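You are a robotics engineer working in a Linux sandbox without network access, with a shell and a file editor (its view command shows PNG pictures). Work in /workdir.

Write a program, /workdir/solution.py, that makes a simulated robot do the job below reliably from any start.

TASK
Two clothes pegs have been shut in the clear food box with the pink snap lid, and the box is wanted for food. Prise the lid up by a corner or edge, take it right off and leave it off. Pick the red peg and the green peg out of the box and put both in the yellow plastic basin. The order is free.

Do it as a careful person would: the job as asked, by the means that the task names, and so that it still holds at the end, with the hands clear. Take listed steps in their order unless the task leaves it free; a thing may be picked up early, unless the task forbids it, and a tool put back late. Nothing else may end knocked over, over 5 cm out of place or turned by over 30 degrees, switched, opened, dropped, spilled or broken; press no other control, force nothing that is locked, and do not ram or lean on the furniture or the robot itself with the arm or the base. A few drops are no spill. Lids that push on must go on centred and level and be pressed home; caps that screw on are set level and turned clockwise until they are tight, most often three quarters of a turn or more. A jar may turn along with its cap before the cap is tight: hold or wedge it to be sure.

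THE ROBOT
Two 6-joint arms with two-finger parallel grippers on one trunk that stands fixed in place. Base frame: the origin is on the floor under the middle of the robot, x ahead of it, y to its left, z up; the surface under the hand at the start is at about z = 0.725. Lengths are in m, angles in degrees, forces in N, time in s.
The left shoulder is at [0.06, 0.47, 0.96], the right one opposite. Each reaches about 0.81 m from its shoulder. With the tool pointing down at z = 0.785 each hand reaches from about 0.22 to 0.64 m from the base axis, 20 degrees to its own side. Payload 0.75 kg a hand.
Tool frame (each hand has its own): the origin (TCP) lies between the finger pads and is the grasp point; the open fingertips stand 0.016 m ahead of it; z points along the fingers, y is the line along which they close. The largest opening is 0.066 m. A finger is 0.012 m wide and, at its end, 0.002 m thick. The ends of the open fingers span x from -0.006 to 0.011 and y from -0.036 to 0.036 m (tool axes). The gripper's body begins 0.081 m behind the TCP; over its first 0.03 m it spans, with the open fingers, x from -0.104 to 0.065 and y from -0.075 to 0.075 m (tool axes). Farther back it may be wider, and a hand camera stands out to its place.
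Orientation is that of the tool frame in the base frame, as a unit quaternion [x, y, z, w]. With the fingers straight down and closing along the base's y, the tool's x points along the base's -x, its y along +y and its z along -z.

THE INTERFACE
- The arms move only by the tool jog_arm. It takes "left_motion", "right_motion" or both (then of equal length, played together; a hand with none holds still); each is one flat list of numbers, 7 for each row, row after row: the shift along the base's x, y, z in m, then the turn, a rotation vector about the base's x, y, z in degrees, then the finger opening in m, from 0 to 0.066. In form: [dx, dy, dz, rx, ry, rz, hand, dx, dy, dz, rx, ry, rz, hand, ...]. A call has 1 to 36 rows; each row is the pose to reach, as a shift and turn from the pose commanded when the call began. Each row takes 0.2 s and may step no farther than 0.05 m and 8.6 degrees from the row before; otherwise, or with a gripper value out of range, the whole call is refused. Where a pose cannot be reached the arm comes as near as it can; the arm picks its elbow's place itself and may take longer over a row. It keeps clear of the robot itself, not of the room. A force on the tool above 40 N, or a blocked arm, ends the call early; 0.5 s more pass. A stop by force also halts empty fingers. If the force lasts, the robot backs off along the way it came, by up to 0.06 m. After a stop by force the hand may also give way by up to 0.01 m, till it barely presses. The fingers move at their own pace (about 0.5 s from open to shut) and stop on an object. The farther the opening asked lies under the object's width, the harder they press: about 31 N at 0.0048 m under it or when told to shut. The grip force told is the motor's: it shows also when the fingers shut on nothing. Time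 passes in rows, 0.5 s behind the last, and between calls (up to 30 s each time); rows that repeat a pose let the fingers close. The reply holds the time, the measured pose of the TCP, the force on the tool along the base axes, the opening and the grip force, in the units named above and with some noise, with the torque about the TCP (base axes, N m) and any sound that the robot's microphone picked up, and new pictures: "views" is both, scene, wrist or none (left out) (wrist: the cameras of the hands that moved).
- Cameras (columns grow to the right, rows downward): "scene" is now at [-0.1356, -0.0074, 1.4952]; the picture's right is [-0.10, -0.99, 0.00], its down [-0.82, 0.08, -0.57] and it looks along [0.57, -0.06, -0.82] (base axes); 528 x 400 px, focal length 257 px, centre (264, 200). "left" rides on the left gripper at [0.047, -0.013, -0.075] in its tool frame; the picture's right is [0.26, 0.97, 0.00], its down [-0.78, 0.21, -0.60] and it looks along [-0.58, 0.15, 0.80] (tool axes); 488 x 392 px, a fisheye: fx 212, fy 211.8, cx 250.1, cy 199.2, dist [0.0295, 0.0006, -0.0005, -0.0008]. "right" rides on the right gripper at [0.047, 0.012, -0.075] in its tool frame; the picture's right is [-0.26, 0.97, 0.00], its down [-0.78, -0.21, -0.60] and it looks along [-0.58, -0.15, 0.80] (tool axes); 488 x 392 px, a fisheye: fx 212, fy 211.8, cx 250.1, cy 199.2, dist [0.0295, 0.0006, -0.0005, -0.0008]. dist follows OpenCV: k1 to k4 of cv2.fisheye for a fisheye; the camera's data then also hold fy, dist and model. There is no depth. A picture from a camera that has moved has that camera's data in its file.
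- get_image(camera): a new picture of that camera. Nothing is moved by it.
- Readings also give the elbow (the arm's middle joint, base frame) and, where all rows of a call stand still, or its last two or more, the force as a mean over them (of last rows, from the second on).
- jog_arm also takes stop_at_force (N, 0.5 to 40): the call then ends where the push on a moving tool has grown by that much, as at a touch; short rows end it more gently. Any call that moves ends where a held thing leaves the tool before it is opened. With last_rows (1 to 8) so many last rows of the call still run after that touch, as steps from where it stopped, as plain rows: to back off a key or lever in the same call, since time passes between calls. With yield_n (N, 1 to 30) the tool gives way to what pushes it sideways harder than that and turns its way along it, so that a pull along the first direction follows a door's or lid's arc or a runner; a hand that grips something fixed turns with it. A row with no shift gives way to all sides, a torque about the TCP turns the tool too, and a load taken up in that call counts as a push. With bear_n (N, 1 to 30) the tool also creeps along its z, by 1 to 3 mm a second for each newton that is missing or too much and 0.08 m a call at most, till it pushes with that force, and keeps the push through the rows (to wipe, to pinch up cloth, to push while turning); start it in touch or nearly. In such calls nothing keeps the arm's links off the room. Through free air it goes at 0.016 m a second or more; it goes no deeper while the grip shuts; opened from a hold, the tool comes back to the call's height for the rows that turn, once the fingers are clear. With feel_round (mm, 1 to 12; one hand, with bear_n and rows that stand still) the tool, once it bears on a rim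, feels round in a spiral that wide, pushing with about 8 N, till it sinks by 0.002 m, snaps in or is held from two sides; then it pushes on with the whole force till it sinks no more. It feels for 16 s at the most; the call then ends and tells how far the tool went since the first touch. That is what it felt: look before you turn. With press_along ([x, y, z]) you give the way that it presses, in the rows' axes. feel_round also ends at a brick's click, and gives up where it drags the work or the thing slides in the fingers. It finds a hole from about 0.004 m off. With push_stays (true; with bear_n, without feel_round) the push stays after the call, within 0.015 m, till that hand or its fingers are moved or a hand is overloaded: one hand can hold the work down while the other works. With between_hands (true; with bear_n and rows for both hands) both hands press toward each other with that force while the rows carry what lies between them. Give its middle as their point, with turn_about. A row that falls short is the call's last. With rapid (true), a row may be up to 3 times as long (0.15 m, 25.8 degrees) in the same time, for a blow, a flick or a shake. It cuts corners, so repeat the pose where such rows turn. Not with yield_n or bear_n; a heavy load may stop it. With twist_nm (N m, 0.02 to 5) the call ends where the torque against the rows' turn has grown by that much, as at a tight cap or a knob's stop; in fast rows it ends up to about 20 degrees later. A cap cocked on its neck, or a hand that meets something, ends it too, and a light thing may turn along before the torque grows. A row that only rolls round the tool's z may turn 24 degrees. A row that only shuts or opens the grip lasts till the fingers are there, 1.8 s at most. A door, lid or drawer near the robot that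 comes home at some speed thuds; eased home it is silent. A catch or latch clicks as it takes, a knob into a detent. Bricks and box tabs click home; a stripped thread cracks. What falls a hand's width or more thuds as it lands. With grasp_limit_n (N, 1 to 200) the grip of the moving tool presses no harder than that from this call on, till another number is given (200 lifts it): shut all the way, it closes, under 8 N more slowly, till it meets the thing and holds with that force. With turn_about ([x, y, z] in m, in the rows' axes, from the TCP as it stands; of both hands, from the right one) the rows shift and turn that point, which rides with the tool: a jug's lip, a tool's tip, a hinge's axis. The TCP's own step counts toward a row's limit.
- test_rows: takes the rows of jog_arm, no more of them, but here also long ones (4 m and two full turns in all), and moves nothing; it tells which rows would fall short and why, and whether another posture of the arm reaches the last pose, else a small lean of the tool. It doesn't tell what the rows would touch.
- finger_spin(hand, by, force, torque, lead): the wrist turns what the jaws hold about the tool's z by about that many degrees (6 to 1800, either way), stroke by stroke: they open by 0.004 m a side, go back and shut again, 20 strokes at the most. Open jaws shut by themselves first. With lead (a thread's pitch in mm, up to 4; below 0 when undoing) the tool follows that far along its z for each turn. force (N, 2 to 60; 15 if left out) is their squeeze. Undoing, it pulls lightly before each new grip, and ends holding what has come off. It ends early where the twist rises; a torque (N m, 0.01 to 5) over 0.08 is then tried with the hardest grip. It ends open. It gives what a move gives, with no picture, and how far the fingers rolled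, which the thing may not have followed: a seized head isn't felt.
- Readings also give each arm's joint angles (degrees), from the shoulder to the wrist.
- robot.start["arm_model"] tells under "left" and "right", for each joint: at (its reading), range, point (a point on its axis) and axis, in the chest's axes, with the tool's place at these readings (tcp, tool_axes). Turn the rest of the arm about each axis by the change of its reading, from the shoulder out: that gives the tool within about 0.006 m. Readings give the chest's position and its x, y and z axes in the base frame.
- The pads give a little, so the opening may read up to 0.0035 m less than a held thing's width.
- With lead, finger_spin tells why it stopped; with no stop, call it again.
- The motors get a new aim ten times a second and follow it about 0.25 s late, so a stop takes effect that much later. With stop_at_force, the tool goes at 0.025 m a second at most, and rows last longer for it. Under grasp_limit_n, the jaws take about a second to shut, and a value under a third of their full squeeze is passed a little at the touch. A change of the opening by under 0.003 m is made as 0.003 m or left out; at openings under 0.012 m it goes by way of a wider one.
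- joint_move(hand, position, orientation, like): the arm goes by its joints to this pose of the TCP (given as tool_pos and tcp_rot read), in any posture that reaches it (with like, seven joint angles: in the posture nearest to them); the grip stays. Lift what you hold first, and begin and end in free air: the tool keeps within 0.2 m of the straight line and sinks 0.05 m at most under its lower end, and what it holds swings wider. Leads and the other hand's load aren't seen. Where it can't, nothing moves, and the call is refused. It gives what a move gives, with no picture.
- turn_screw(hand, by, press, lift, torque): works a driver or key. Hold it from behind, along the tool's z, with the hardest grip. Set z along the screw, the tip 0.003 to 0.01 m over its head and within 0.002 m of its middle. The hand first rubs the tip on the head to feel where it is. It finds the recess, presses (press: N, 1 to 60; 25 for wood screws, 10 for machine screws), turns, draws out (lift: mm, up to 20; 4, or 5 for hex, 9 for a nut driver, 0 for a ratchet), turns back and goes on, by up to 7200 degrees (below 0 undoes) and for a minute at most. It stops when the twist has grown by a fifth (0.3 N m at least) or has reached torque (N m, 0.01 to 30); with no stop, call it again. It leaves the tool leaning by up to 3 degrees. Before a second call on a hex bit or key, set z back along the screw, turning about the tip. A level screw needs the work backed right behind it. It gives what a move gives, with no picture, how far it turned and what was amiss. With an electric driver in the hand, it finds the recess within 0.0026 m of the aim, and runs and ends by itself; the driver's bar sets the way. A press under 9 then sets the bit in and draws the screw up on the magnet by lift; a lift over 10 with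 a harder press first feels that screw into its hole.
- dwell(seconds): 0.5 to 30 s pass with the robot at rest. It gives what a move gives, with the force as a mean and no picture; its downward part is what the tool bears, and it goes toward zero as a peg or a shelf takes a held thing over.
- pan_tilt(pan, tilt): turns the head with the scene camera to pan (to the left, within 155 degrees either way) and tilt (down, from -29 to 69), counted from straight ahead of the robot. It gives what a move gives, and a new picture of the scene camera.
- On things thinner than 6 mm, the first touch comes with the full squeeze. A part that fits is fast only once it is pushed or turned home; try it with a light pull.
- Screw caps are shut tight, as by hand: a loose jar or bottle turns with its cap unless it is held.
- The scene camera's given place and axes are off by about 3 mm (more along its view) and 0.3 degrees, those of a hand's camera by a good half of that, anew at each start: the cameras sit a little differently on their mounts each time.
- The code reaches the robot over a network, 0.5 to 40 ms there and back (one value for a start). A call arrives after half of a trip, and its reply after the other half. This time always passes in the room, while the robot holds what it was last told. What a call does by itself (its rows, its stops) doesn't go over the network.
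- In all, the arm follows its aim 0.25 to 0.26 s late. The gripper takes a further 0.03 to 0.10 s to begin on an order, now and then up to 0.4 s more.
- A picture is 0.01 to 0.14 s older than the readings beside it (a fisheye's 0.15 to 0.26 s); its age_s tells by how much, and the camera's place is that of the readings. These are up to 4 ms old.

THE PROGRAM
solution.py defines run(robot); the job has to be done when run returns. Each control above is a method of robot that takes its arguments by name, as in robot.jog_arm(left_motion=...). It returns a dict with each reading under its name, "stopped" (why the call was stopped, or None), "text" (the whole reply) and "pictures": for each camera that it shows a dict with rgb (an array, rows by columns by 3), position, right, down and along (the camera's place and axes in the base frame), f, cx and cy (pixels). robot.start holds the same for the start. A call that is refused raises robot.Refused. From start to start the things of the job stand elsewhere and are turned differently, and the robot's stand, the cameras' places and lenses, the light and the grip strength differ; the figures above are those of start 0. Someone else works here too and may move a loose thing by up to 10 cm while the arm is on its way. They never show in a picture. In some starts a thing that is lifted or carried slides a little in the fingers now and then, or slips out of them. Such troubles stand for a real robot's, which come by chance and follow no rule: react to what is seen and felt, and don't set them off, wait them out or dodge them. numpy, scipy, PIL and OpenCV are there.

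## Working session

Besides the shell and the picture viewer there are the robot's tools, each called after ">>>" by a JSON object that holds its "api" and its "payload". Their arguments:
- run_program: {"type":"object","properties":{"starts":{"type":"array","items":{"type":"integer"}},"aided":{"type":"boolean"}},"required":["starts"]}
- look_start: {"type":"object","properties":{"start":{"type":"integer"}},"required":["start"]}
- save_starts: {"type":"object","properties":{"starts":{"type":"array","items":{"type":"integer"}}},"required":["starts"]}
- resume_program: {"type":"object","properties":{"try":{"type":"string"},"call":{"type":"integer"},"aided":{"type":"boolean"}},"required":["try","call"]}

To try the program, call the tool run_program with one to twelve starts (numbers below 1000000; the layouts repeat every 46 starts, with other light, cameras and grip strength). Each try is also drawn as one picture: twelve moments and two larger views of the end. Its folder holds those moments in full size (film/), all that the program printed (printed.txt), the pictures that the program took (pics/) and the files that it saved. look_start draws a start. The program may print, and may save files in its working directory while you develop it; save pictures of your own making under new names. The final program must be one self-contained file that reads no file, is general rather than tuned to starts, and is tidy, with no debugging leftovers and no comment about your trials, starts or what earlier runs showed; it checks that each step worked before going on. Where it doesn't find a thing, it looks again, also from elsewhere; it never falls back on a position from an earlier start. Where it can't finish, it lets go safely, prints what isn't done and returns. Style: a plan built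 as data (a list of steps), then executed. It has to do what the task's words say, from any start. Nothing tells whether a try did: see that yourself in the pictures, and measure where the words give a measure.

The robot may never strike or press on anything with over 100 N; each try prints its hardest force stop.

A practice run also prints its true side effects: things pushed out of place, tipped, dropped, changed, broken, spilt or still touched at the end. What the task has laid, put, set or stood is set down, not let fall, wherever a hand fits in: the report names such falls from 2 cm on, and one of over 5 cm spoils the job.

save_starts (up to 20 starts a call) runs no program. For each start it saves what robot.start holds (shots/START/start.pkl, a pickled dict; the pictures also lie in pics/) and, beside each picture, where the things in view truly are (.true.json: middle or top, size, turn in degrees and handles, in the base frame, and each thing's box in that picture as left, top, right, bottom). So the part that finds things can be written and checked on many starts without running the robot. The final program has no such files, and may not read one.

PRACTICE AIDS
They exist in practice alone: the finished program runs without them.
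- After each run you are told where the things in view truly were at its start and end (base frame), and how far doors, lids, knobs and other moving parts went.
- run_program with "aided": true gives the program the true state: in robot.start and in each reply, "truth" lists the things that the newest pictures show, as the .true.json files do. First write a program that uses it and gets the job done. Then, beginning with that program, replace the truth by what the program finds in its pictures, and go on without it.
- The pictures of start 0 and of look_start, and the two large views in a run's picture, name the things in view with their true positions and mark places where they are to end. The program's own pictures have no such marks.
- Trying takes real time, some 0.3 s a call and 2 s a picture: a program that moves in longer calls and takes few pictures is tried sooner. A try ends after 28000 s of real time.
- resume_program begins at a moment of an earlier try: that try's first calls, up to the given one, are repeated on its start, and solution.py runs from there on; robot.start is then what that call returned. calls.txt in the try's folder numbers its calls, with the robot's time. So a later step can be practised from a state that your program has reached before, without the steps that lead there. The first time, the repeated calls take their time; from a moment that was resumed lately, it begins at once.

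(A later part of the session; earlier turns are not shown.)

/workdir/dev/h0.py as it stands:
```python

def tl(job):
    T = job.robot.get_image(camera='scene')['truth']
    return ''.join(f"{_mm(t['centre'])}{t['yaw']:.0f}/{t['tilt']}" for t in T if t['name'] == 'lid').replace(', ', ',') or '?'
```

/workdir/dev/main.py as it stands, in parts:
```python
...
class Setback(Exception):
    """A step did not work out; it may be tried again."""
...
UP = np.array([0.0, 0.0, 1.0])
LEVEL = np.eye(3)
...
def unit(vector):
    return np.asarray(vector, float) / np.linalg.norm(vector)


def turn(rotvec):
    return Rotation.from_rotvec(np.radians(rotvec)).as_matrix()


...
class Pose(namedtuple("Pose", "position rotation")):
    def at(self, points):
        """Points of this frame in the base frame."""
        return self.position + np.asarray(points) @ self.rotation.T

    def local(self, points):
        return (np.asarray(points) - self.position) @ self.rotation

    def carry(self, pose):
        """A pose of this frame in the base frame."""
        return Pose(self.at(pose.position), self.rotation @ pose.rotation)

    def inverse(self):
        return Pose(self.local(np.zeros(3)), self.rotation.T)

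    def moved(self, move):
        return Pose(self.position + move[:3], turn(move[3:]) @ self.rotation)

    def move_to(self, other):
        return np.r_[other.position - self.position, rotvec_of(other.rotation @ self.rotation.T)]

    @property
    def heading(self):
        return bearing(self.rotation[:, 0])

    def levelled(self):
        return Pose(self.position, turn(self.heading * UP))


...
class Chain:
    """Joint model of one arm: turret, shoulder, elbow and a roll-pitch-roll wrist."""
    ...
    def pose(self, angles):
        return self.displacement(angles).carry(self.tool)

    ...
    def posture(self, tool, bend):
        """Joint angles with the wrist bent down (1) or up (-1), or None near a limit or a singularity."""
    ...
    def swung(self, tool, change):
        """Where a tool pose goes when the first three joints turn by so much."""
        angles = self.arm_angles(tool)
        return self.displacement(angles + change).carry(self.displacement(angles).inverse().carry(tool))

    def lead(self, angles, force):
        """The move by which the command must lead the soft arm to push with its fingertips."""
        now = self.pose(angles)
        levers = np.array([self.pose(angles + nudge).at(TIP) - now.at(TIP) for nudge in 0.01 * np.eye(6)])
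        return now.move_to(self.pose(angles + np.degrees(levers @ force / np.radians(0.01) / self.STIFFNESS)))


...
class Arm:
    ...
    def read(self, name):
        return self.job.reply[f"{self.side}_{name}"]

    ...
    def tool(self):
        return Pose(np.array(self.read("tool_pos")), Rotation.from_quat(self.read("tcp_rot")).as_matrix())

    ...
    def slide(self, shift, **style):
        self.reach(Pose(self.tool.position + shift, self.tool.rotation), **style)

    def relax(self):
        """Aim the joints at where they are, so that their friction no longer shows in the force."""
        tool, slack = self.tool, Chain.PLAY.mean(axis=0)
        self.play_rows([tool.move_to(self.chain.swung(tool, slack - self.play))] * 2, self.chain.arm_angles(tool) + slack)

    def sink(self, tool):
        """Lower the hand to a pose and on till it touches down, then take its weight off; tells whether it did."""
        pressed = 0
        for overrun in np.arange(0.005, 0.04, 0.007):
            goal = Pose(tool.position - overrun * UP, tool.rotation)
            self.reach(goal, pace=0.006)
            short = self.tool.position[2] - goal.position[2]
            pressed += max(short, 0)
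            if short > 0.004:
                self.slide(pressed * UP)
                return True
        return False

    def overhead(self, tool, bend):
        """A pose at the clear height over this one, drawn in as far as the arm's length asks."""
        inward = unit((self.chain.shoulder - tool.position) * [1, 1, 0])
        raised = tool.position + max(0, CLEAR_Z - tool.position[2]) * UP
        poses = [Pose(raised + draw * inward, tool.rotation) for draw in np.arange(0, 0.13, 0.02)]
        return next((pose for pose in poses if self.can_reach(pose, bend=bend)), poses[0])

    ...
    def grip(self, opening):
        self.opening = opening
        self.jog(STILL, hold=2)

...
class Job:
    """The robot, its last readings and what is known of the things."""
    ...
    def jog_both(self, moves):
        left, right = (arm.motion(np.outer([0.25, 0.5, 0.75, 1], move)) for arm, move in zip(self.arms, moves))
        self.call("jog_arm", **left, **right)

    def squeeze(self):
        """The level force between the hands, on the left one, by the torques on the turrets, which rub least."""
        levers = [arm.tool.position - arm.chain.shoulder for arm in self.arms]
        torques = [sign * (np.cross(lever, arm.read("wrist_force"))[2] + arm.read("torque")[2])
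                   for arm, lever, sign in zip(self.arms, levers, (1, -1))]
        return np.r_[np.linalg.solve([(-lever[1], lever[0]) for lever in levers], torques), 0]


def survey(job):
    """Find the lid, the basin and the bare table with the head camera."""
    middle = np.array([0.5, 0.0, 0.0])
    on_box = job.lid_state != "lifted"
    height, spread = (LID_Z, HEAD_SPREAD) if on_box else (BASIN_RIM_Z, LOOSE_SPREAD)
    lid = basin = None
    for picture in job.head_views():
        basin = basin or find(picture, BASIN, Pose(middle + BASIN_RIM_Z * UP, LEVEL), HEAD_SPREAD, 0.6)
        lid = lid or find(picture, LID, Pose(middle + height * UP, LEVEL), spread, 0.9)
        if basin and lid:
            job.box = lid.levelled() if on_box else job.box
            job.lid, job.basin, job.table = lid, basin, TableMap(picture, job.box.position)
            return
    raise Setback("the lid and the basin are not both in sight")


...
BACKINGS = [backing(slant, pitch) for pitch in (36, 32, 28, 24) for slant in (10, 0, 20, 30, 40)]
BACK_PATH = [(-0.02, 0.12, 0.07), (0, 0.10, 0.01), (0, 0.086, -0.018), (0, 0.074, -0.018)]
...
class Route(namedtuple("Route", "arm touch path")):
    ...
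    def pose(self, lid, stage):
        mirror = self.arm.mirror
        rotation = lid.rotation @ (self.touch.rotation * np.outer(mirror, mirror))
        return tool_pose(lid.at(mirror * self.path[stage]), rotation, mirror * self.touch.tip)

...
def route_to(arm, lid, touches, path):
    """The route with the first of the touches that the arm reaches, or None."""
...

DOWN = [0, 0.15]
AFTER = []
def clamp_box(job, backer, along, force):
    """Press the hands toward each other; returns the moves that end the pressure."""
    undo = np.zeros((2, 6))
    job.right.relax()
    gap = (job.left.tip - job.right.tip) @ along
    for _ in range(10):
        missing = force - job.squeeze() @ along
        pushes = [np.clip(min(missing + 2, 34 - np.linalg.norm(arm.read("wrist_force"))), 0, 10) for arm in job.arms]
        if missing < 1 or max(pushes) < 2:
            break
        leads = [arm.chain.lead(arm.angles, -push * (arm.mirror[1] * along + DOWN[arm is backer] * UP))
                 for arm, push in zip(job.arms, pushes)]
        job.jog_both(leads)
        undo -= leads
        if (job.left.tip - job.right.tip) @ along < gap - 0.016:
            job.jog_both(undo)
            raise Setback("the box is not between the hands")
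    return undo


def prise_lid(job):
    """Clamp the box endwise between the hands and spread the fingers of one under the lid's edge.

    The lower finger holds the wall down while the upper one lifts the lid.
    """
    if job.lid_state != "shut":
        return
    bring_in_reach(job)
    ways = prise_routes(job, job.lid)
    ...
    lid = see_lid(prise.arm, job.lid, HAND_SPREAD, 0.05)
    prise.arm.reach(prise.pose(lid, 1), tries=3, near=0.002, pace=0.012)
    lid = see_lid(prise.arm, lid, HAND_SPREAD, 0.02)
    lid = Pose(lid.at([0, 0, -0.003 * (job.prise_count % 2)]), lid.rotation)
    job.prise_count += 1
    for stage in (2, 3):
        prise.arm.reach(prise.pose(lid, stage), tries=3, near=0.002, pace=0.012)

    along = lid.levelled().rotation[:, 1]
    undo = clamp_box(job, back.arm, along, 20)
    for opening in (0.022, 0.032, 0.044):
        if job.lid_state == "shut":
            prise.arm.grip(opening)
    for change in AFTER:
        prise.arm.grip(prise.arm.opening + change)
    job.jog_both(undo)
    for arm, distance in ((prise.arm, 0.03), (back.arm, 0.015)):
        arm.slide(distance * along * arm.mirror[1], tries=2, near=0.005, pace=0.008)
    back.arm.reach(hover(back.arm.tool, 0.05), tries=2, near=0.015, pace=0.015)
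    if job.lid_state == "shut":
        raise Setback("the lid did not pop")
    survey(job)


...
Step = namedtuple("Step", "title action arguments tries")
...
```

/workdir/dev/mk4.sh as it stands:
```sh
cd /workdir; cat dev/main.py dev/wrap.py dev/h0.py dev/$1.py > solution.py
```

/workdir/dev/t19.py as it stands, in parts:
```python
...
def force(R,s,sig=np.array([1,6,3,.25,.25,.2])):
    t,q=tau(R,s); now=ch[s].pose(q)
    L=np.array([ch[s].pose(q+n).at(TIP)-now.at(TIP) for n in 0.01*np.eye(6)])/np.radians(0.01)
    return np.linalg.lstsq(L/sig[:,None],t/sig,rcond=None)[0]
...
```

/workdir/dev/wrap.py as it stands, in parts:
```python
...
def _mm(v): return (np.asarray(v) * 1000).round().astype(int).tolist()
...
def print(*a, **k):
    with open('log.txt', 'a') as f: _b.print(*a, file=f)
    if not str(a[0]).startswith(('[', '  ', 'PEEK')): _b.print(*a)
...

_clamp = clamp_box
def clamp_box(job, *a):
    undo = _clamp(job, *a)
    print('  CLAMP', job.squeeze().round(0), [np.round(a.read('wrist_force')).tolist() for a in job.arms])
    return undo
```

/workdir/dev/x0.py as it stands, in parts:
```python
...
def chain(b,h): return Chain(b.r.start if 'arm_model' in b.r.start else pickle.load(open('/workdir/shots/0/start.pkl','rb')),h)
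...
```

View /workdir/runs/057_start126/film.png

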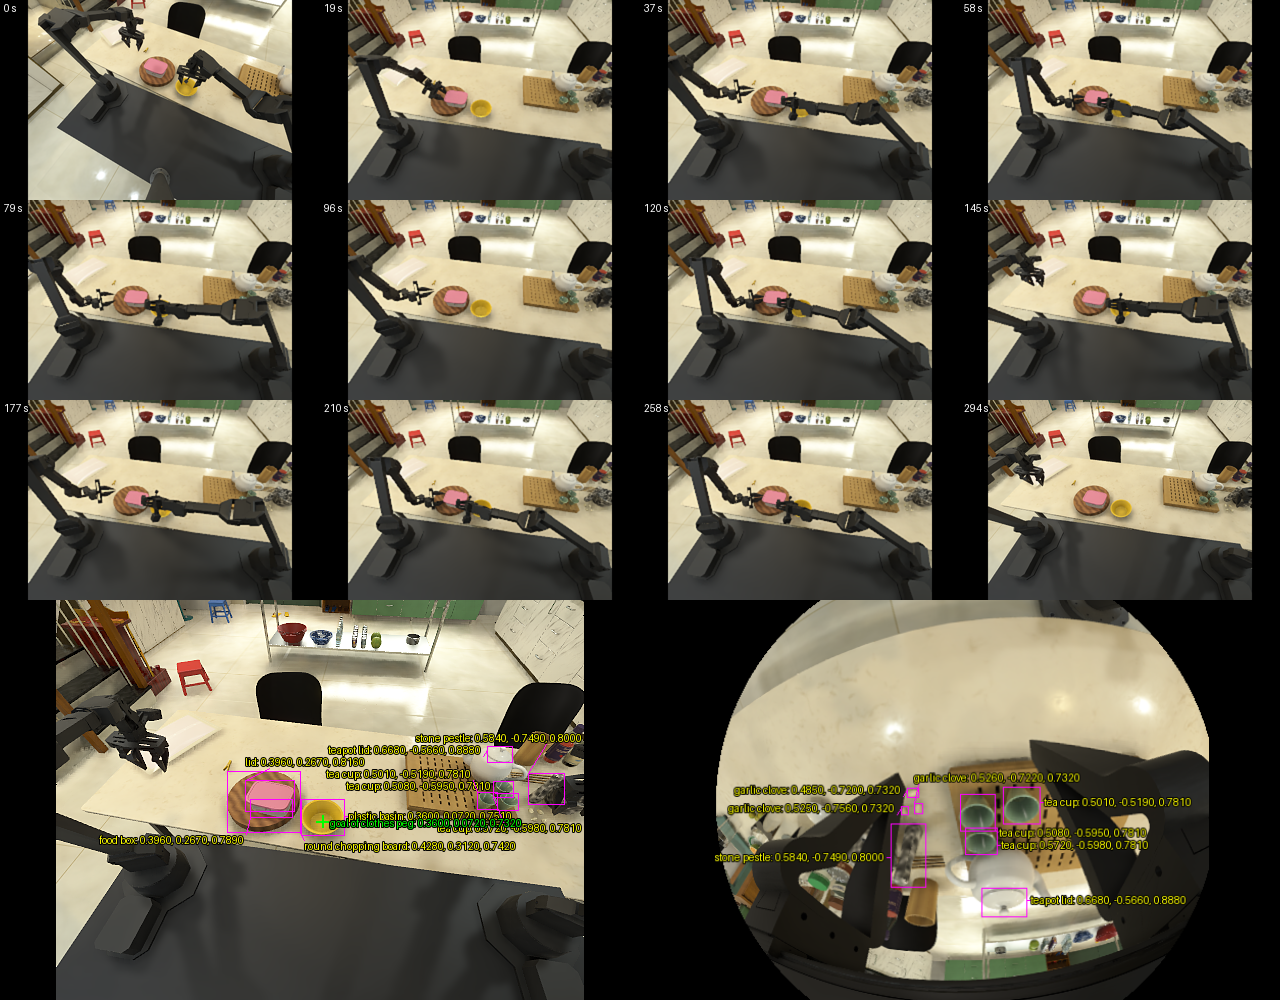

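```bash
cd /workdir && cat runs/057_start28/calls.txt | sed -n 1,24p | cut -c1-300 | grep -i "refus\|joint_move"; grep -v "park\|look<" runs/057_start28/log.txt | sed -n 14,90p | cut -c1-130 | sed 's/ q  *$//; s/| .*//'
```

```text
1 1.3 s joint_move
3 4.5 s joint_move
6 11.1 s joint_move
9 17.3 s joint_move
12 23.0 s joint_move
15 28.8 s joint_move
18 34.5 s joint_move
20 38.0 s joint_move
  PIC #3 scene box [450, 236, 789] 90 0 
   FIND #3 basin ([451, -52, 778], [-0.5, -6.0, 0.6], 'moved', [-49, -52, 2]) 0.1
   FIND #3 lid ([450, 236, 817], [0.8, -0.9, 0.6], 'moved', [-50, 236, 1]) 0.0
1 joint_move was refused: it found no way 
[34.5] travel<begin l JM -> [442, 377, 939] F [5, -1, 5] 0.0078 q [-16, 9, 138, -82, -67, -26]  
[35.6] travel<begin l [-2, 0, -47] -> [438, 377, 892] F [5, 0, 5] 0.0078
[38.0] travel<begin r JM -> [415, 136, 927] F [-9, -18, 3] 0.0659 q [63, 42, 66, -29, 22, -110]  
[38.9] travel<begin r [-1, 2, -34] -> [416, 140, 900] F [2, 3, 5] 0.0659
  PIC #4 right box [450, 236, 789] 90 0 
   FIND #4 lid ([441, 244, 812], [-2.6, -4.7, 4.0], 'moved', [-9, 8, -5]) 0.0
[41.1] prise_lid<test r [16, 32, -56] -> [428, 169, 836] F [-8, -20, 6] 0.0659
  PIC #5 right box [450, 236, 789] 90 0 
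   FIND #5 lid ([437, 247, 811], [-2.8, -4.7, 4.2], 'moved', [-4, 3, 0]) 0.0
[43.6] prise_lid<test r [-1, 17, -36] -> [430, 188, 808] F [-6, -21, 9] 0.0659
[44.6] prise_lid<test r [-3, -4, -12] -> [430, 189, 808] F [-4, -14, 11] 0.0659
[45.8] prise_lid<test r [-1, 12, -3] -> [431, 199, 809] F [-6, -22, 14] 0.0659
[46.7] prise_lid<test r [-3, 0, -9] -> [431, 199, 809] F [-6, -21, 13] 0.0659 q    (row 2: joint 2 at its end (1 is at the shoulde
  PIC #6 left box [449, 237, 789] 90 0 
   FIND #6 lid ([455, 241, 798], [2.7, 0.6, -0.8], 'moved', [4, 4, -19]) 0.1
[49.4] prise_lid<test l [25, -28, -39] -> [459, 350, 851] F [-10, 0, 7] 0.0078
  PIC #7 left box [449, 237, 789] 90 0 
   FIND #7 lid ([454, 238, 800], [2.7, 0.7, -1.0], 'moved', [-1, -3, 1]) 0.0
[52.4] prise_lid<test l [-2, -16, -67] -> [457, 335, 783] F [-7, 2, 8] 0.0078
[53.3] prise_lid<test l [1, -1, 2] -> [459, 334, 784] F [-7, 0, 9] 0.0078
[54.4] prise_lid<test l [-5, -20, -1] -> [458, 316, 785] F [6, 1, 3] 0.0078
[55.4] relax<clamp_box r [3, 1, 14] -> [429, 200, 809] F [8, 22, 2] 0.0659
[56.7] jog_both<clamp_box l [-3, -7, 0] -> [457, 314, 784] F [7, 6, 2] 0.0078
[56.7] jog_both<clamp_box r [-9, 7, 4] -> [429, 200, 809] F [8, 16, 1] 0.0659
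[58.1] jog_both<clamp_box l [-3, -7, 0] -> [457, 313, 784] F [5, 13, 6] 0.0076
[58.1] jog_both<clamp_box r [-9, 7, 4] -> [428, 199, 809] F [11, 8, 3] 0.0659
[59.4] jog_both<clamp_box l [-2, -5, 0] -> [457, 313, 784] F [4, 17, 4] 0.0076
[59.4] jog_both<clamp_box r [-7, 5, 3] -> [428, 200, 809] F [2, -17, 6] 0.0659
  CLAMP [-2. 19.  0.] [[4.0, 17.0, 4.0], [2.0, -17.0, 6.0]]
[61.0] grip<_g l [0, 0, 0] -> [457, 313, 784] F [-1, 14, 2] 0.0208
[62.5] grip<_g l [0, 0, 0] -> [457, 314, 782] F [3, 17, 1] 0.0307
[64.0] grip<_g l [0, 0, 0] -> [457, 314, 782] F [2, 18, 2] 0.0405
[70.1] grip<_g l [0, 0, 0] -> [458, 315, 784] F [-1, 15, 4] 0.0462
[71.5] grip<_g l [0, 0, 0] -> [457, 314, 783] F [1, 16, 0] 0.0428
[72.8] jog_both<prise_lid l [9, 18, 0] -> [455, 314, 782] F [3, 1, 1] 0.0428
[72.8] jog_both<prise_lid r [25, -18, -10] -> [429, 200, 810] F [7, 20, 4] 0.0659
[74.3] slide<prise_lid l [5, 32, 1] -> [458, 345, 784] F [-7, -2, 7] 0.0433
[75.4] slide<prise_lid r [2, -16, 9] -> [424, 185, 809] F [6, 22, -1] 0.0659
[77.0] prise_lid<test r [-29, -30, 29] -> [399, 145, 810] F [7, 18, -12] 0.0659
[78.1] prise_lid<test r [-1, 9, 29] -> [398, 153, 833] F [2, 0, -8] 0.0659
[79.6] regroup<test l [-25, 40, 24] -> [434, 386, 800] F [8, 2, -13] 0.0433
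[81.1] regroup<test r [-28, -34, 24] -> [373, 125, 868] F [6, 16, -10] 0.0659
  PIC #8 scene box [449, 238, 789] 89 0 
   FIND #8 basin ([451, -52, 778], [-0.6, -5.9, 0.9], 'moved', [-49, -52, 2]) 0.1
   FIND #8 lid ([450, 239, 817], [1.0, -0.8, 0.2], 'moved', [-50, 239, 1]) 0.0
2 r+0 F19 z0t0+0 21x 31x 40x 46x 43x the lid did not pop
[96.5] travel<begin l JM -> [442, 379, 940] F [4, -1, 5] 0.0433 q [-17, 9, 137, -83, -68, -26]  
[97.9] travel<begin l [-1, 0, -47] -> [440, 380, 893] F [3, 0, 5] 0.0084
[100.7] travel<begin r JM -> [416, 127, 930] F [-10, -15, 5] 0.0659 q [52, 42, 74, 88, 26, 146]  
[101.6] travel<begin r [1, 4, -18] -> [418, 131, 912] F [-10, -13, 5] 0.0659
  PIC #9 right box [449, 238, 789] 89 0 
   FIND #9 lid ([431, 246, 804], [-2.4, -4.3, 3.7], 'moved', [-19, 7, -13]) 0.1
[104.0] prise_lid<test r [6, 30, -67] -> [421, 160, 845] F [-11, -16, 7] 0.0659
  PIC #10 right box [449, 238, 789] 89 0 
   FIND #10 lid ([428, 249, 804], [-2.5, -4.3, 3.9], 'moved', [-4, 3, 0]) 0.0
[106.6] prise_lid<test r [0, 17, -38] -> [422, 178, 806] F [-11, -17, 9] 0.0659
[107.5] prise_lid<test r [-1, 12, -2] -> [421, 190, 804] F [-12, -18, 10] 0.0659
  PIC #11 left box [449, 239, 789] 89 0 
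   FIND #11 lid ([454, 242, 799], [2.5, 1.1, -1.8], 'moved', [4, 4, -18]) 0.0
[110.2] prise_lid<test l [26, -27, -39] -> [460, 353, 851] F [-9, -1, 6] 0.0084
[111.1] prise_lid<test l [1, 0, -2] -> [462, 353, 850] F [-10, -1, 7] 0.0084
  PIC #12 left box [449, 239, 789] 89 0 
   FIND #12 lid ([454, 241, 800], [2.8, 0.9, -1.8], 'moved', [0, -2, 1]) 0.0
[114.1] prise_lid<test l [-2, -15, -64] -> [460, 338, 785] F [-8, 0, 9] 0.0084
[115.2] prise_lid<test l [-4, -19, -1] -> [461, 320, 785] F [6, 2, 2] 0.0084
[116.1] prise_lid<test l [-3, -1, 0] -> [459, 319, 785] F [7, 1, 3] 0.0084
[117.0] relax<clamp_box r [3, 1, 8] -> [421, 191, 805] F [-11, -14, 6] 0.0659
[118.3] jog_both<clamp_box l [-3, -7, 0] -> [457, 316, 785] F [4, 4, 4] 0.0082
[118.3] jog_both<clamp_box r [-8, 6, 3] -> [422, 192, 806] F [-1, -7, 3] 0.0659
[119.7] jog_both<clamp_box l [-3, -7, 0] -> [458, 316, 785] F [6, 11, 5] 0.0082
[119.7] jog_both<clamp_box r [-8, 6, 3] -> [422, 192, 806] F [-11, -24, 9] 0.0659
[121.0] jog_both<clamp_box l [-3, -7, 0] -> [458, 316, 784] F [1, 16, 8] 0.0082
[121.0] jog_both<clamp_box r [-5, 3, 2] -> [423, 192, 807] F [-8, -26, 10] 0.0659
```

```bash
cd /workdir && sed -n 5,20p runs/057_start28/calls.txt | tr '\n' ';'; cat > dev/h9.py <<'EOF'

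def run(robot):
    job = Job(robot)
    a = job.right
    lid = Pose(np.array([0.450, 0.236, 0.817]), turn([0, 0, 0.8]))
    back = route_to(a, lid, BACKINGS, BACK_PATH)
    high = a.overhead(back.pose(lid, 0), 1); q = a.chain.posture(high, 1)
    _b.print(a.angles, q, high.position)
    for like, dz in ((q, 0), (None, 0), (q, 0.05)):
        try:
            kw = dict(like=np.insert(like, 2, 0).tolist()) if like is not None else {}
            r = robot.joint_move(hand='right', position=(high.position + dz * UP).tolist(), orientation=Rotation.from_matrix(high.rotation).as_quat().tolist(), **kw)
            _b.print('ok', r['right_joint angles']); break
        except robot.Refused as e: _b.print(e)
EOF
sh dev/mk4.sh h9
```

```text
5 6.5 s pan_tilt;6 11.1 s joint_move;7 12.6 s jog_arm;8 13.8 s jog_arm;9 17.3 s joint_move;10 18.2 s jog_arm;11 19.2 s pan_tilt;12 23.0 s joint_move;13 24.1 s jog_arm;14 25.2 s jog_arm;15 28.8 s joint_move;16 29.7 s jog_arm;17 30.7 s pan_tilt;18 34.5 s joint_move;19 35.6 s jog_arm;20 38.0 s joint_move;
```

>>> {"api": "resume_program", "payload": {"try": "057_start28", "call": 7}}

```text
start 28: the program ran to its end; ended at 15 s after 1 calls; force stops 0; side effects: none; picture: runs/058_start28/film.png
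truly, at the start (base frame, m): food box middle [0.45, 0.236, 0.789], turned 90.0 degrees; plastic basin middle [0.455, -0.056, 0.751], turned -170.0 degrees; lid middle [0.45, 0.236, 0.816], turned 90.0 degrees; round chopping board middle [0.47, 0.236, 0.742], turned 90.0 degrees; clothes peg middle [0.651, 0.43, 0.73], turned 90.0 degrees; clothes peg jaw middle [0.651, 0.441, 0.73], turned to -0.0 degrees (shut 0.0, open 26.0)
truly, at the end (base frame, m): food box middle [0.45, 0.236, 0.789], turned 90.0 degrees; plastic basin middle [0.455, -0.056, 0.751], turned -170.0 degrees; lid middle [0.45, 0.236, 0.816], turned 90.0 degrees; round chopping board middle [0.47, 0.236, 0.742], turned 90.0 degrees; clothes peg middle [0.651, 0.43, 0.73], turned 90.0 degrees; clothes peg jaw middle [0.651, 0.441, 0.73], turned to -0.0 degrees (shut 0.0, open 26.0)
truly, parts that move: clothes peg jaw turns from 0 (shut) to 26 (open) degrees: -0 at the start, -0 to -0 on the way, -0 at the end
[-21.1 -14.1 118.2   0.   75.3 -21.3] [  62.821   42.228   62.974  -25.043   23.445 -114.708] [0.407 0.131 0.946]
ok [62.8, 42.7, 0.0, 63.6, -25.2, 24.2, -114.1]
```

```bash
cd /workdir && python3 - <<'EOF'
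s=open('dev/main.py').read()
def rep(a,b):
    global s
    assert s.count(a)==1,(s.count(a),a)
    s=s.replace(a,b)
def cut(a,b,new):
    global s
    i=s.index(a); j=s.index(b,i)
    s=s[:i]+new+s[j:]
cut('DOWN = [0, 0.15]','def prise_lid','''DOWN = 0.15
FORCE = 27
AFTER = []


def clamp_box(job, backer, along, force):
    """Press the hands toward each other with this force and take all other load off their joints."""
    gap = (job.left.tip - job.right.tip) @ along
    for _ in range(9):
        now = job.left.read("wrist_force") @ along
        step = min(force, max(now, 0) + 10)
        excesses = [arm.read("wrist_force") - step * (arm.mirror[1] * along + DOWN * (arm is backer) * UP)
                    for arm in job.arms]
        if abs(now - force) < 2 and np.abs(excesses).max() < 6:
            break
        job.jog_both([arm.chain.lead(arm.angles, 0.8 * excess) for arm, excess in zip(job.arms, excesses)])
        if (job.left.tip - job.right.tip) @ along < gap - 0.016:
            clamp_box(job, backer, along, 0)
            raise Setback("the box is not between the hands")
    for arm in job.arms:
        arm.play = Chain.PLAY.mean(axis=0)


''')
rep('undo = clamp_box(job, back.arm, along, 20)','clamp_box(job, back.arm, along, FORCE)')
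rep('    job.jog_both(undo)\n    for arm, distance','    clamp_box(job, back.arm, along, 0)\n    for arm, distance')
cut('    def relax(self):','    def sink(self','')
cut('''
    def squeeze(self):''','''

def survey(job)''','')
rep('np.outer([0.25, 0.5, 0.75, 1], move)','np.outer([0.35, 0.7, 1, 1, 1], move)')
open('dev/main.py','w').write(s)
w=open('dev/wrap.py').read()
w=w[:w.index('_clamp = clamp_box')]+'''
def _squeeze(self):
    levers = [arm.tool.position - arm.chain.shoulder for arm in self.arms]
    torques = [sign * (np.cross(lever, arm.read("wrist_force"))[2] + arm.read("torque")[2]) for arm, lever, sign in zip(self.arms, levers, (1, -1))]
    return np.r_[np.linalg.solve([(-lever[1], lever[0]) for lever in levers], torques), 0]
Job.squeeze = _squeeze
_clamp = clamp_box
def clamp_box(job, *a):
    _clamp(job, *a)
    print('  CLAMP', job.squeeze().round(0), [np.round(a.read('wrist_force')).tolist() for a in job.arms])
'''
open('dev/wrap.py','w').write(w)
EOF
cat > dev/h10.py <<'EOF'
def tt(job):
    D = {t['name']: t for t in job.robot.get_image(camera='scene')['truth']}
    return D.get('lid'), D.get('food box')
def rel(job):
    l, b = tt(job)
    return f"{_mm(b['centre'])}{b['yaw']:.0f} t{b['tilt']}+{round(1000*(l['centre'][2]-b['centre'][2]))-27}"
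def test(job):
    job.left.opening = 0.008; l = job.left; r = job.right
    along = np.array([0, 1., 0])
    print(rel(job), _mm(l.tip), _mm(r.tip))
    clamp_box(job, r, along, FORCE)
    print(rel(job), _mm(l.tip), _mm(r.tip), job.squeeze().round()[:2], [np.round(a.read('wrist_force')).tolist() for a in job.arms], job.reply['clock'])
    for o in (0.022, 0.032):
        l.grip(o); print(l.read('opening'), rel(job), _mm(l.tip), job.squeeze().round()[:2], job.lid_state)
        if job.lid_state != 'shut': break
    clamp_box(job, r, along, 0); print('undo', rel(job), job.lid_state, [np.round(a.read('wrist_force')).tolist() for a in job.arms], job.reply['clock'])
PLAN = [Step("test", test, (), 1)]
FORCE = 27
EOF
sh dev/mk4.sh h10; grep -n "54.4 s" runs/057_start28/calls.txt
```

```text
38:38 54.4 s jog_arm
```

>>> {"api": "resume_program", "payload": {"try": "057_start28", "call": 38, "aided": true}}

```text
start 28: the program ran to its end; ended at 73 s after 12 calls; force stops 1, the hardest at 40 N; side effects: none; picture: runs/059_start28/film.png
truly, at the start (base frame, m): food box middle [0.45, 0.236, 0.789], turned 90.0 degrees; plastic basin middle [0.455, -0.056, 0.751], turned -170.0 degrees; lid middle [0.45, 0.236, 0.816], turned 90.0 degrees; round chopping board middle [0.47, 0.236, 0.742], turned 90.0 degrees; clothes peg middle [0.651, 0.43, 0.73], turned 90.0 degrees; clothes peg jaw middle [0.651, 0.441, 0.73], turned to -0.0 degrees (shut 0.0, open 26.0)
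truly, at the end (base frame, m): food box middle [0.473, 0.253, 0.789], turned 84.0 degrees; plastic basin middle [0.455, -0.056, 0.751], turned -170.0 degrees; tea cup middle [0.552, -0.569, 0.781], turned 90.0 degrees; tea cup middle [0.558, -0.645, 0.781], turned 90.0 degrees; tea cup middle [0.623, -0.648, 0.781], turned 90.0 degrees; lid middle [0.473, 0.253, 0.816], turned 84.0 degrees; clothes peg jaw middle [0.465, 0.253, 0.769], turned to -0.0 degrees (shut 0.0, open 26.0); teapot lid middle [0.718, -0.616, 0.888], turned -120.0 degrees; garlic clove middle [0.577, -0.772, 0.732], turned 161.0 degrees; tea tray middle [0.665, -0.5, 0.742], turned 87.0 degrees; stone pestle middle [0.634, -0.799, 0.8], turned 90.0 degrees; teapot middle [0.72, -0.613, 0.818], turned -120.0 degrees; round chopping board middle [0.47, 0.236, 0.742], turned 90.0 degrees
truly, parts that move: clothes peg jaw turns from 0 (shut) to 26 (open) degrees: -0 at the start, -0 to -0 on the way, -0 at the end
test: stopped in row 3 (right hand): the force on the tool passed its limit at 40 N (the readings are from after the stop); the commanded pose is now the measured one
Not done: test
```

```bash
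cd /workdir && cut -c1-150 runs/059_start28/log.txt | grep "^\["
```

```text
[448, 238, 789]90 t0+0 [457, 316, 784] [429, 199, 809]
[55.9] jog_both<clamp_box l [2, -4, 5] -> [457, 314, 784] F [3, 5, -2] 0.0078 q   
[55.9] jog_both<clamp_box r [-3, 9, 29] -> [428, 200, 809] F [4, 3, 1] 0.0659 q   
[57.4] jog_both<clamp_box l [-2, -5, 0] -> [458, 314, 785] F [-2, 6, 1] 0.0078 q   
[57.4] jog_both<clamp_box r [-8, 8, 9] -> [427, 200, 809] F [6, 5, -1] 0.0659 q   
[59.0] jog_both<clamp_box l [-3, -6, 0] -> [458, 314, 785] F [-1, 13, -1] 0.0078 q   
[59.0] jog_both<clamp_box r [-8, 7, 6] -> [427, 200, 809] F [3, -10, 2] 0.0661 q   
[60.5] jog_both<clamp_box l [-3, -5, -1] -> [459, 314, 785] F [1, 18, 1] 0.0078 q   
[60.5] jog_both<clamp_box r [-6, 5, 4] -> [428, 200, 812] F [1, -21, 2] 0.0659 q   
[61.6] jog_both<clamp_box l [-1, -5, 2] -> [460, 314, 785] F [-1, 0, 2] 0.008 q   stopped in row 3 (right hand): the force on the tool passed its limi
[61.6] jog_both<clamp_box r [-3, 2, -1] -> [429, 200, 813] F [-4, -12, 0] 0.0659 q   stopped in row 3 (right hand): the force on the tool passed its l
[63.4] travel<park l [-2, 0, 160] -> [458, 313, 937] F [1, 1, -9] 0.0078 q   
[66.8] travel<park l JM -> [314, 568, 970] F [-10, -6, -6] 0.0078 q [-21, -14, 119, 0, 75, -21]  
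[67.7] travel<park l [2, 2, 4] -> [316, 570, 973] F [-9, -5, -6] 0.0078 q   
[69.2] travel<park r [-10, -18, 131] -> [422, 185, 926] F [13, 28, -4] 0.0659 q   
[71.6] travel<park r JM -> [319, -570, 967] F [13, -4, 0] 0.0659 q [-21, -12, 118, 0, 75, -21]  
[72.5] travel<park r [-2, 0, 11] -> [316, -569, 976] F [9, -3, -2] 0.0659 q   
```

```bash
cd /workdir && python3 - <<'EOF'
s=open('dev/main.py').read()
def rep(a,b):
    global s
    assert s.count(a)==1,(s.count(a),a)
    s=s.replace(a,b)
def cut(a,b,new):
    global s
    i=s.index(a); j=s.index(b,i)
    s=s[:i]+new+s[j:]
cut('DOWN = 0.15','def prise_lid','''SHARE = 0.6
FORCE = 27
AFTER = []


def clamp_box(job, force):
    """Press the hands toward each other; returns the moves that end the pressure.

    The turrets, which rub least, are led on till they read their part of the force.
    The other joints leave much of theirs to their friction, which keeps the readings under the limit.
    """
    along = job.box.rotation[:, 1]
    gap = (job.left.tip - job.right.tip) @ along
    job.jog_both([arm.slacken() for arm in job.arms])
    undo, last = np.zeros((2, 6)), 0
    for share in (0.35, 0.7, 1, 1, 1, 1):
        pushes = [-force * arm.mirror[1] * along for arm in job.arms]
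        parts = [arm.turret_lack(share * push) for arm, push in zip(job.arms, pushes)]
        if last == 1 and max(np.linalg.norm(part) for part in parts) < 2:
            break
        leads = [arm.chain.lead(arm.angles, part + SHARE * (share - last) * arm.outward * (push @ arm.outward))
                 for arm, push, part in zip(job.arms, pushes, parts)]
        job.jog_both(leads)
        undo, last = undo - leads, share
        if (job.left.tip - job.right.tip) @ along < gap - 0.016:
            job.jog_both(undo)
            raise Setback("the box is not between the hands")
    return undo


''')
rep('''    along = lid.levelled().rotation[:, 1]
    clamp_box(job, back.arm, along, FORCE)''','''    undo = clamp_box(job, FORCE)''')
rep('    clamp_box(job, back.arm, along, 0)\n    for arm, distance','    job.jog_both(undo)\n    for arm, distance')
rep('arm.slide(distance * along * arm.mirror[1], tries=2','arm.slide(distance * arm.mirror[1] * job.box.rotation[:, 1], tries=2')
rep('''    def sink(self''','''    def slacken(self):
        """The move that aims the joints at where they are, so that their friction no longer reads as a force."""
        change, self.play = Chain.PLAY.mean(axis=0) - self.play, Chain.PLAY.mean(axis=0)
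        return self.tool.move_to(self.chain.swung(self.tool, change))

    def turret_lack(self, push):
        """The sideways force by which the turret's effort falls short of this push of the fingertips."""
        lever = self.tool.position - self.chain.shoulder
        torque = (np.cross(lever, push + self.read("wrist_force")) + self.read("torque"))[2]
        return np.cross(UP, self.outward) * torque / (lever @ self.outward)

    def sink(self''')
rep('''    @property
    def angles(self):''','''    @property
    def outward(self):
        return unit((self.tool.position - self.chain.shoulder) * [1, 1, 0])

    @property
    def angles(self):''')
open('dev/main.py','w').write(s)
w=open('dev/wrap.py').read()
w=w.replace("    _clamp(job, *a)\n","    undo = _clamp(job, *a)\n")+"    return undo\n"
open('dev/wrap.py','w').write(w)
h=open('dev/h10.py').read()
h=h.replace("clamp_box(job, r, along, FORCE)","job.box = Pose(np.zeros(3), LEVEL); undo = clamp_box(job, FORCE)").replace("clamp_box(job, r, along, 0)","job.jog_both(undo)")
open('dev/h10.py','w').write(h)
EOF
sh dev/mk4.sh h10; grep -n "55.4 s" runs/057_start28/calls.txt
```

```text
39:39 55.4 s jog_arm
```

>>> {"api": "resume_program", "payload": {"try": "057_start28", "call": 39, "aided": true}}

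```text
start 28: the program ran to its end; ended at 69 s after 14 calls; force stops 0; side effects: food box is still touched; food box/cap is still touched; picture: runs/060_start28/film.png
truly, at the start (base frame, m): food box middle [0.45, 0.236, 0.789], turned 90.0 degrees; plastic basin middle [0.455, -0.056, 0.751], turned -170.0 degrees; lid middle [0.45, 0.236, 0.816], turned 90.0 degrees; round chopping board middle [0.47, 0.236, 0.742], turned 90.0 degrees; clothes peg middle [0.651, 0.43, 0.73], turned 90.0 degrees; clothes peg jaw middle [0.651, 0.441, 0.73], turned to -0.0 degrees (shut 0.0, open 26.0)
truly, at the end (base frame, m): food box middle [0.446, 0.238, 0.789], turned 90.0 degrees; plastic basin middle [0.455, -0.056, 0.751], turned -170.0 degrees; lid middle [0.447, 0.237, 0.817], turned 90.0 degrees; clothes peg jaw middle [0.462, 0.263, 0.769], turned to -0.0 degrees (shut 0.0, open 26.0); round chopping board middle [0.47, 0.236, 0.742], turned 90.0 degrees; clothes peg middle [0.651, 0.43, 0.73], turned 90.0 degrees; clothes peg jaw middle [0.651, 0.441, 0.73], turned to -0.0 degrees (shut 0.0, open 26.0)
truly, parts that move: clothes peg jaw turns from 0 (shut) to 26 (open) degrees: -0 at the start, -0 to -0 on the way, -0 at the end; clothes peg jaw turns from 0 (shut) to 26 (open) degrees: -0 at the start, -0 to -0 on the way, -0 at the end; clothes peg jaw turns from 0 (shut) to 26 (open) degrees: -0 at the start, -0 to -0 on the way, -0 at the end; clothes peg jaw turns from 0 (shut) to 26 (open) degrees: -0 at the start, -0 to -0 on the way, -0 at the end; clothes peg jaw turns from 0 (shut) to 26 (open) degrees: -0 at the start, -0 to -0 on the way, -0 at the end; clothes peg jaw turns from 0 (shut) to 26 (open) degrees: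 -0 at the start, -0 to -0 on the way, -0 at the end; clothes peg jaw turns from 0 (shut) to 26 (open) degrees: -0 at the start, -0 to -0 on the way, -0 at the end; clothes peg jaw turns from 0 (shut) to 26 (open) degrees: -0 at the start, -0 to -0 on the way, -0 at the end
0.0197 [447, 237, 789]89 t0+0 [457, 313, 784] [-1. 26.] shut
0.0294 [447, 237, 789]90 t0+1 [457, 313, 783] [-1. 27.] loose
undo [446, 238, 789]90 t0+1 loose [[-5.0, 0.0, 0.0], [5.0, 18.0, 3.0]] 69.2
Done: the lid is off and both pegs are in the basin.
```

```bash
cd /workdir && cut -c1-150 runs/060_start28/log.txt
```

```text
[448, 238, 789]90 t0+0 [457, 315, 784] [429, 199, 809]
[56.8] jog_both<clamp_box l [0, 0, 0] -> [457, 315, 784] F [5, 1, 4] 0.0078 q   
[56.8] jog_both<clamp_box r [0, 0, 0] -> [429, 199, 809] F [4, 7, 4] 0.0659 q   
[58.5] jog_both<clamp_box l [-2, -4, 0] -> [457, 314, 784] F [4, 4, 4] 0.0078 q   
[58.5] jog_both<clamp_box r [-9, 7, 5] -> [428, 200, 809] F [6, 6, 3] 0.0659 q   
[60.0] jog_both<clamp_box l [-6, -9, -1] -> [457, 313, 784] F [3, 10, 4] 0.0073 q   
[60.0] jog_both<clamp_box r [-12, 8, 5] -> [427, 200, 809] F [1, -14, 6] 0.0659 q   
[61.5] jog_both<clamp_box l [-7, -10, -2] -> [457, 313, 784] F [4, 22, 3] 0.0071 q   
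[61.5] jog_both<clamp_box r [-11, 8, 4] -> [427, 199, 809] F [0, -26, 8] 0.0661 q   
[63.0] jog_both<clamp_box l [-2, -2, -1] -> [456, 313, 784] F [1, 22, 4] 0.0069 q   
[63.0] jog_both<clamp_box r [0, 0, 0] -> [427, 199, 809] F [7, -7, 7] 0.0661 q   
[64.5] jog_both<clamp_box l [-2, -3, -1] -> [456, 313, 784] F [2, 27, 4] 0.0065 q   
[64.5] jog_both<clamp_box r [-6, 3, 0] -> [427, 199, 809] F [0, -26, 9] 0.0661 q   
  CLAMP [-0. 28.  0.] [[2.0, 27.0, 4.0], [0.0, -26.0, 9.0]]
[447, 237, 789]89 t0+0 [456, 313, 784] [427, 199, 809] [-0. 28.] [[2.0, 27.0, 4.0], [0.0, -26.0, 9.0]] 64.5
[66.1] grip<test l [0, 0, 0] -> [457, 313, 784] F [2, 24, 6] 0.0197 q   
0.0197 [447, 237, 789]89 t0+0 [457, 313, 784] [-1. 26.] shut
[67.7] grip<test l [0, 0, 0] -> [457, 313, 783] F [3, 25, 7] 0.0294 q  pop 
0.0294 [447, 237, 789]90 t0+1 [457, 313, 783] [-1. 27.] loose
[69.2] jog_both<test l [19, 28, 5] -> [453, 314, 782] F [-5, 0, 0] 0.0317 q   
[69.2] jog_both<test r [39, -26, -15] -> [427, 200, 809] F [5, 18, 3] 0.0659 q   
undo [446, 238, 789]90 t0+1 loose [[-5.0, 0.0, 0.0], [5.0, 18.0, 3.0]] 69.2
Done: the lid is off and both pegs are in the basin.
```

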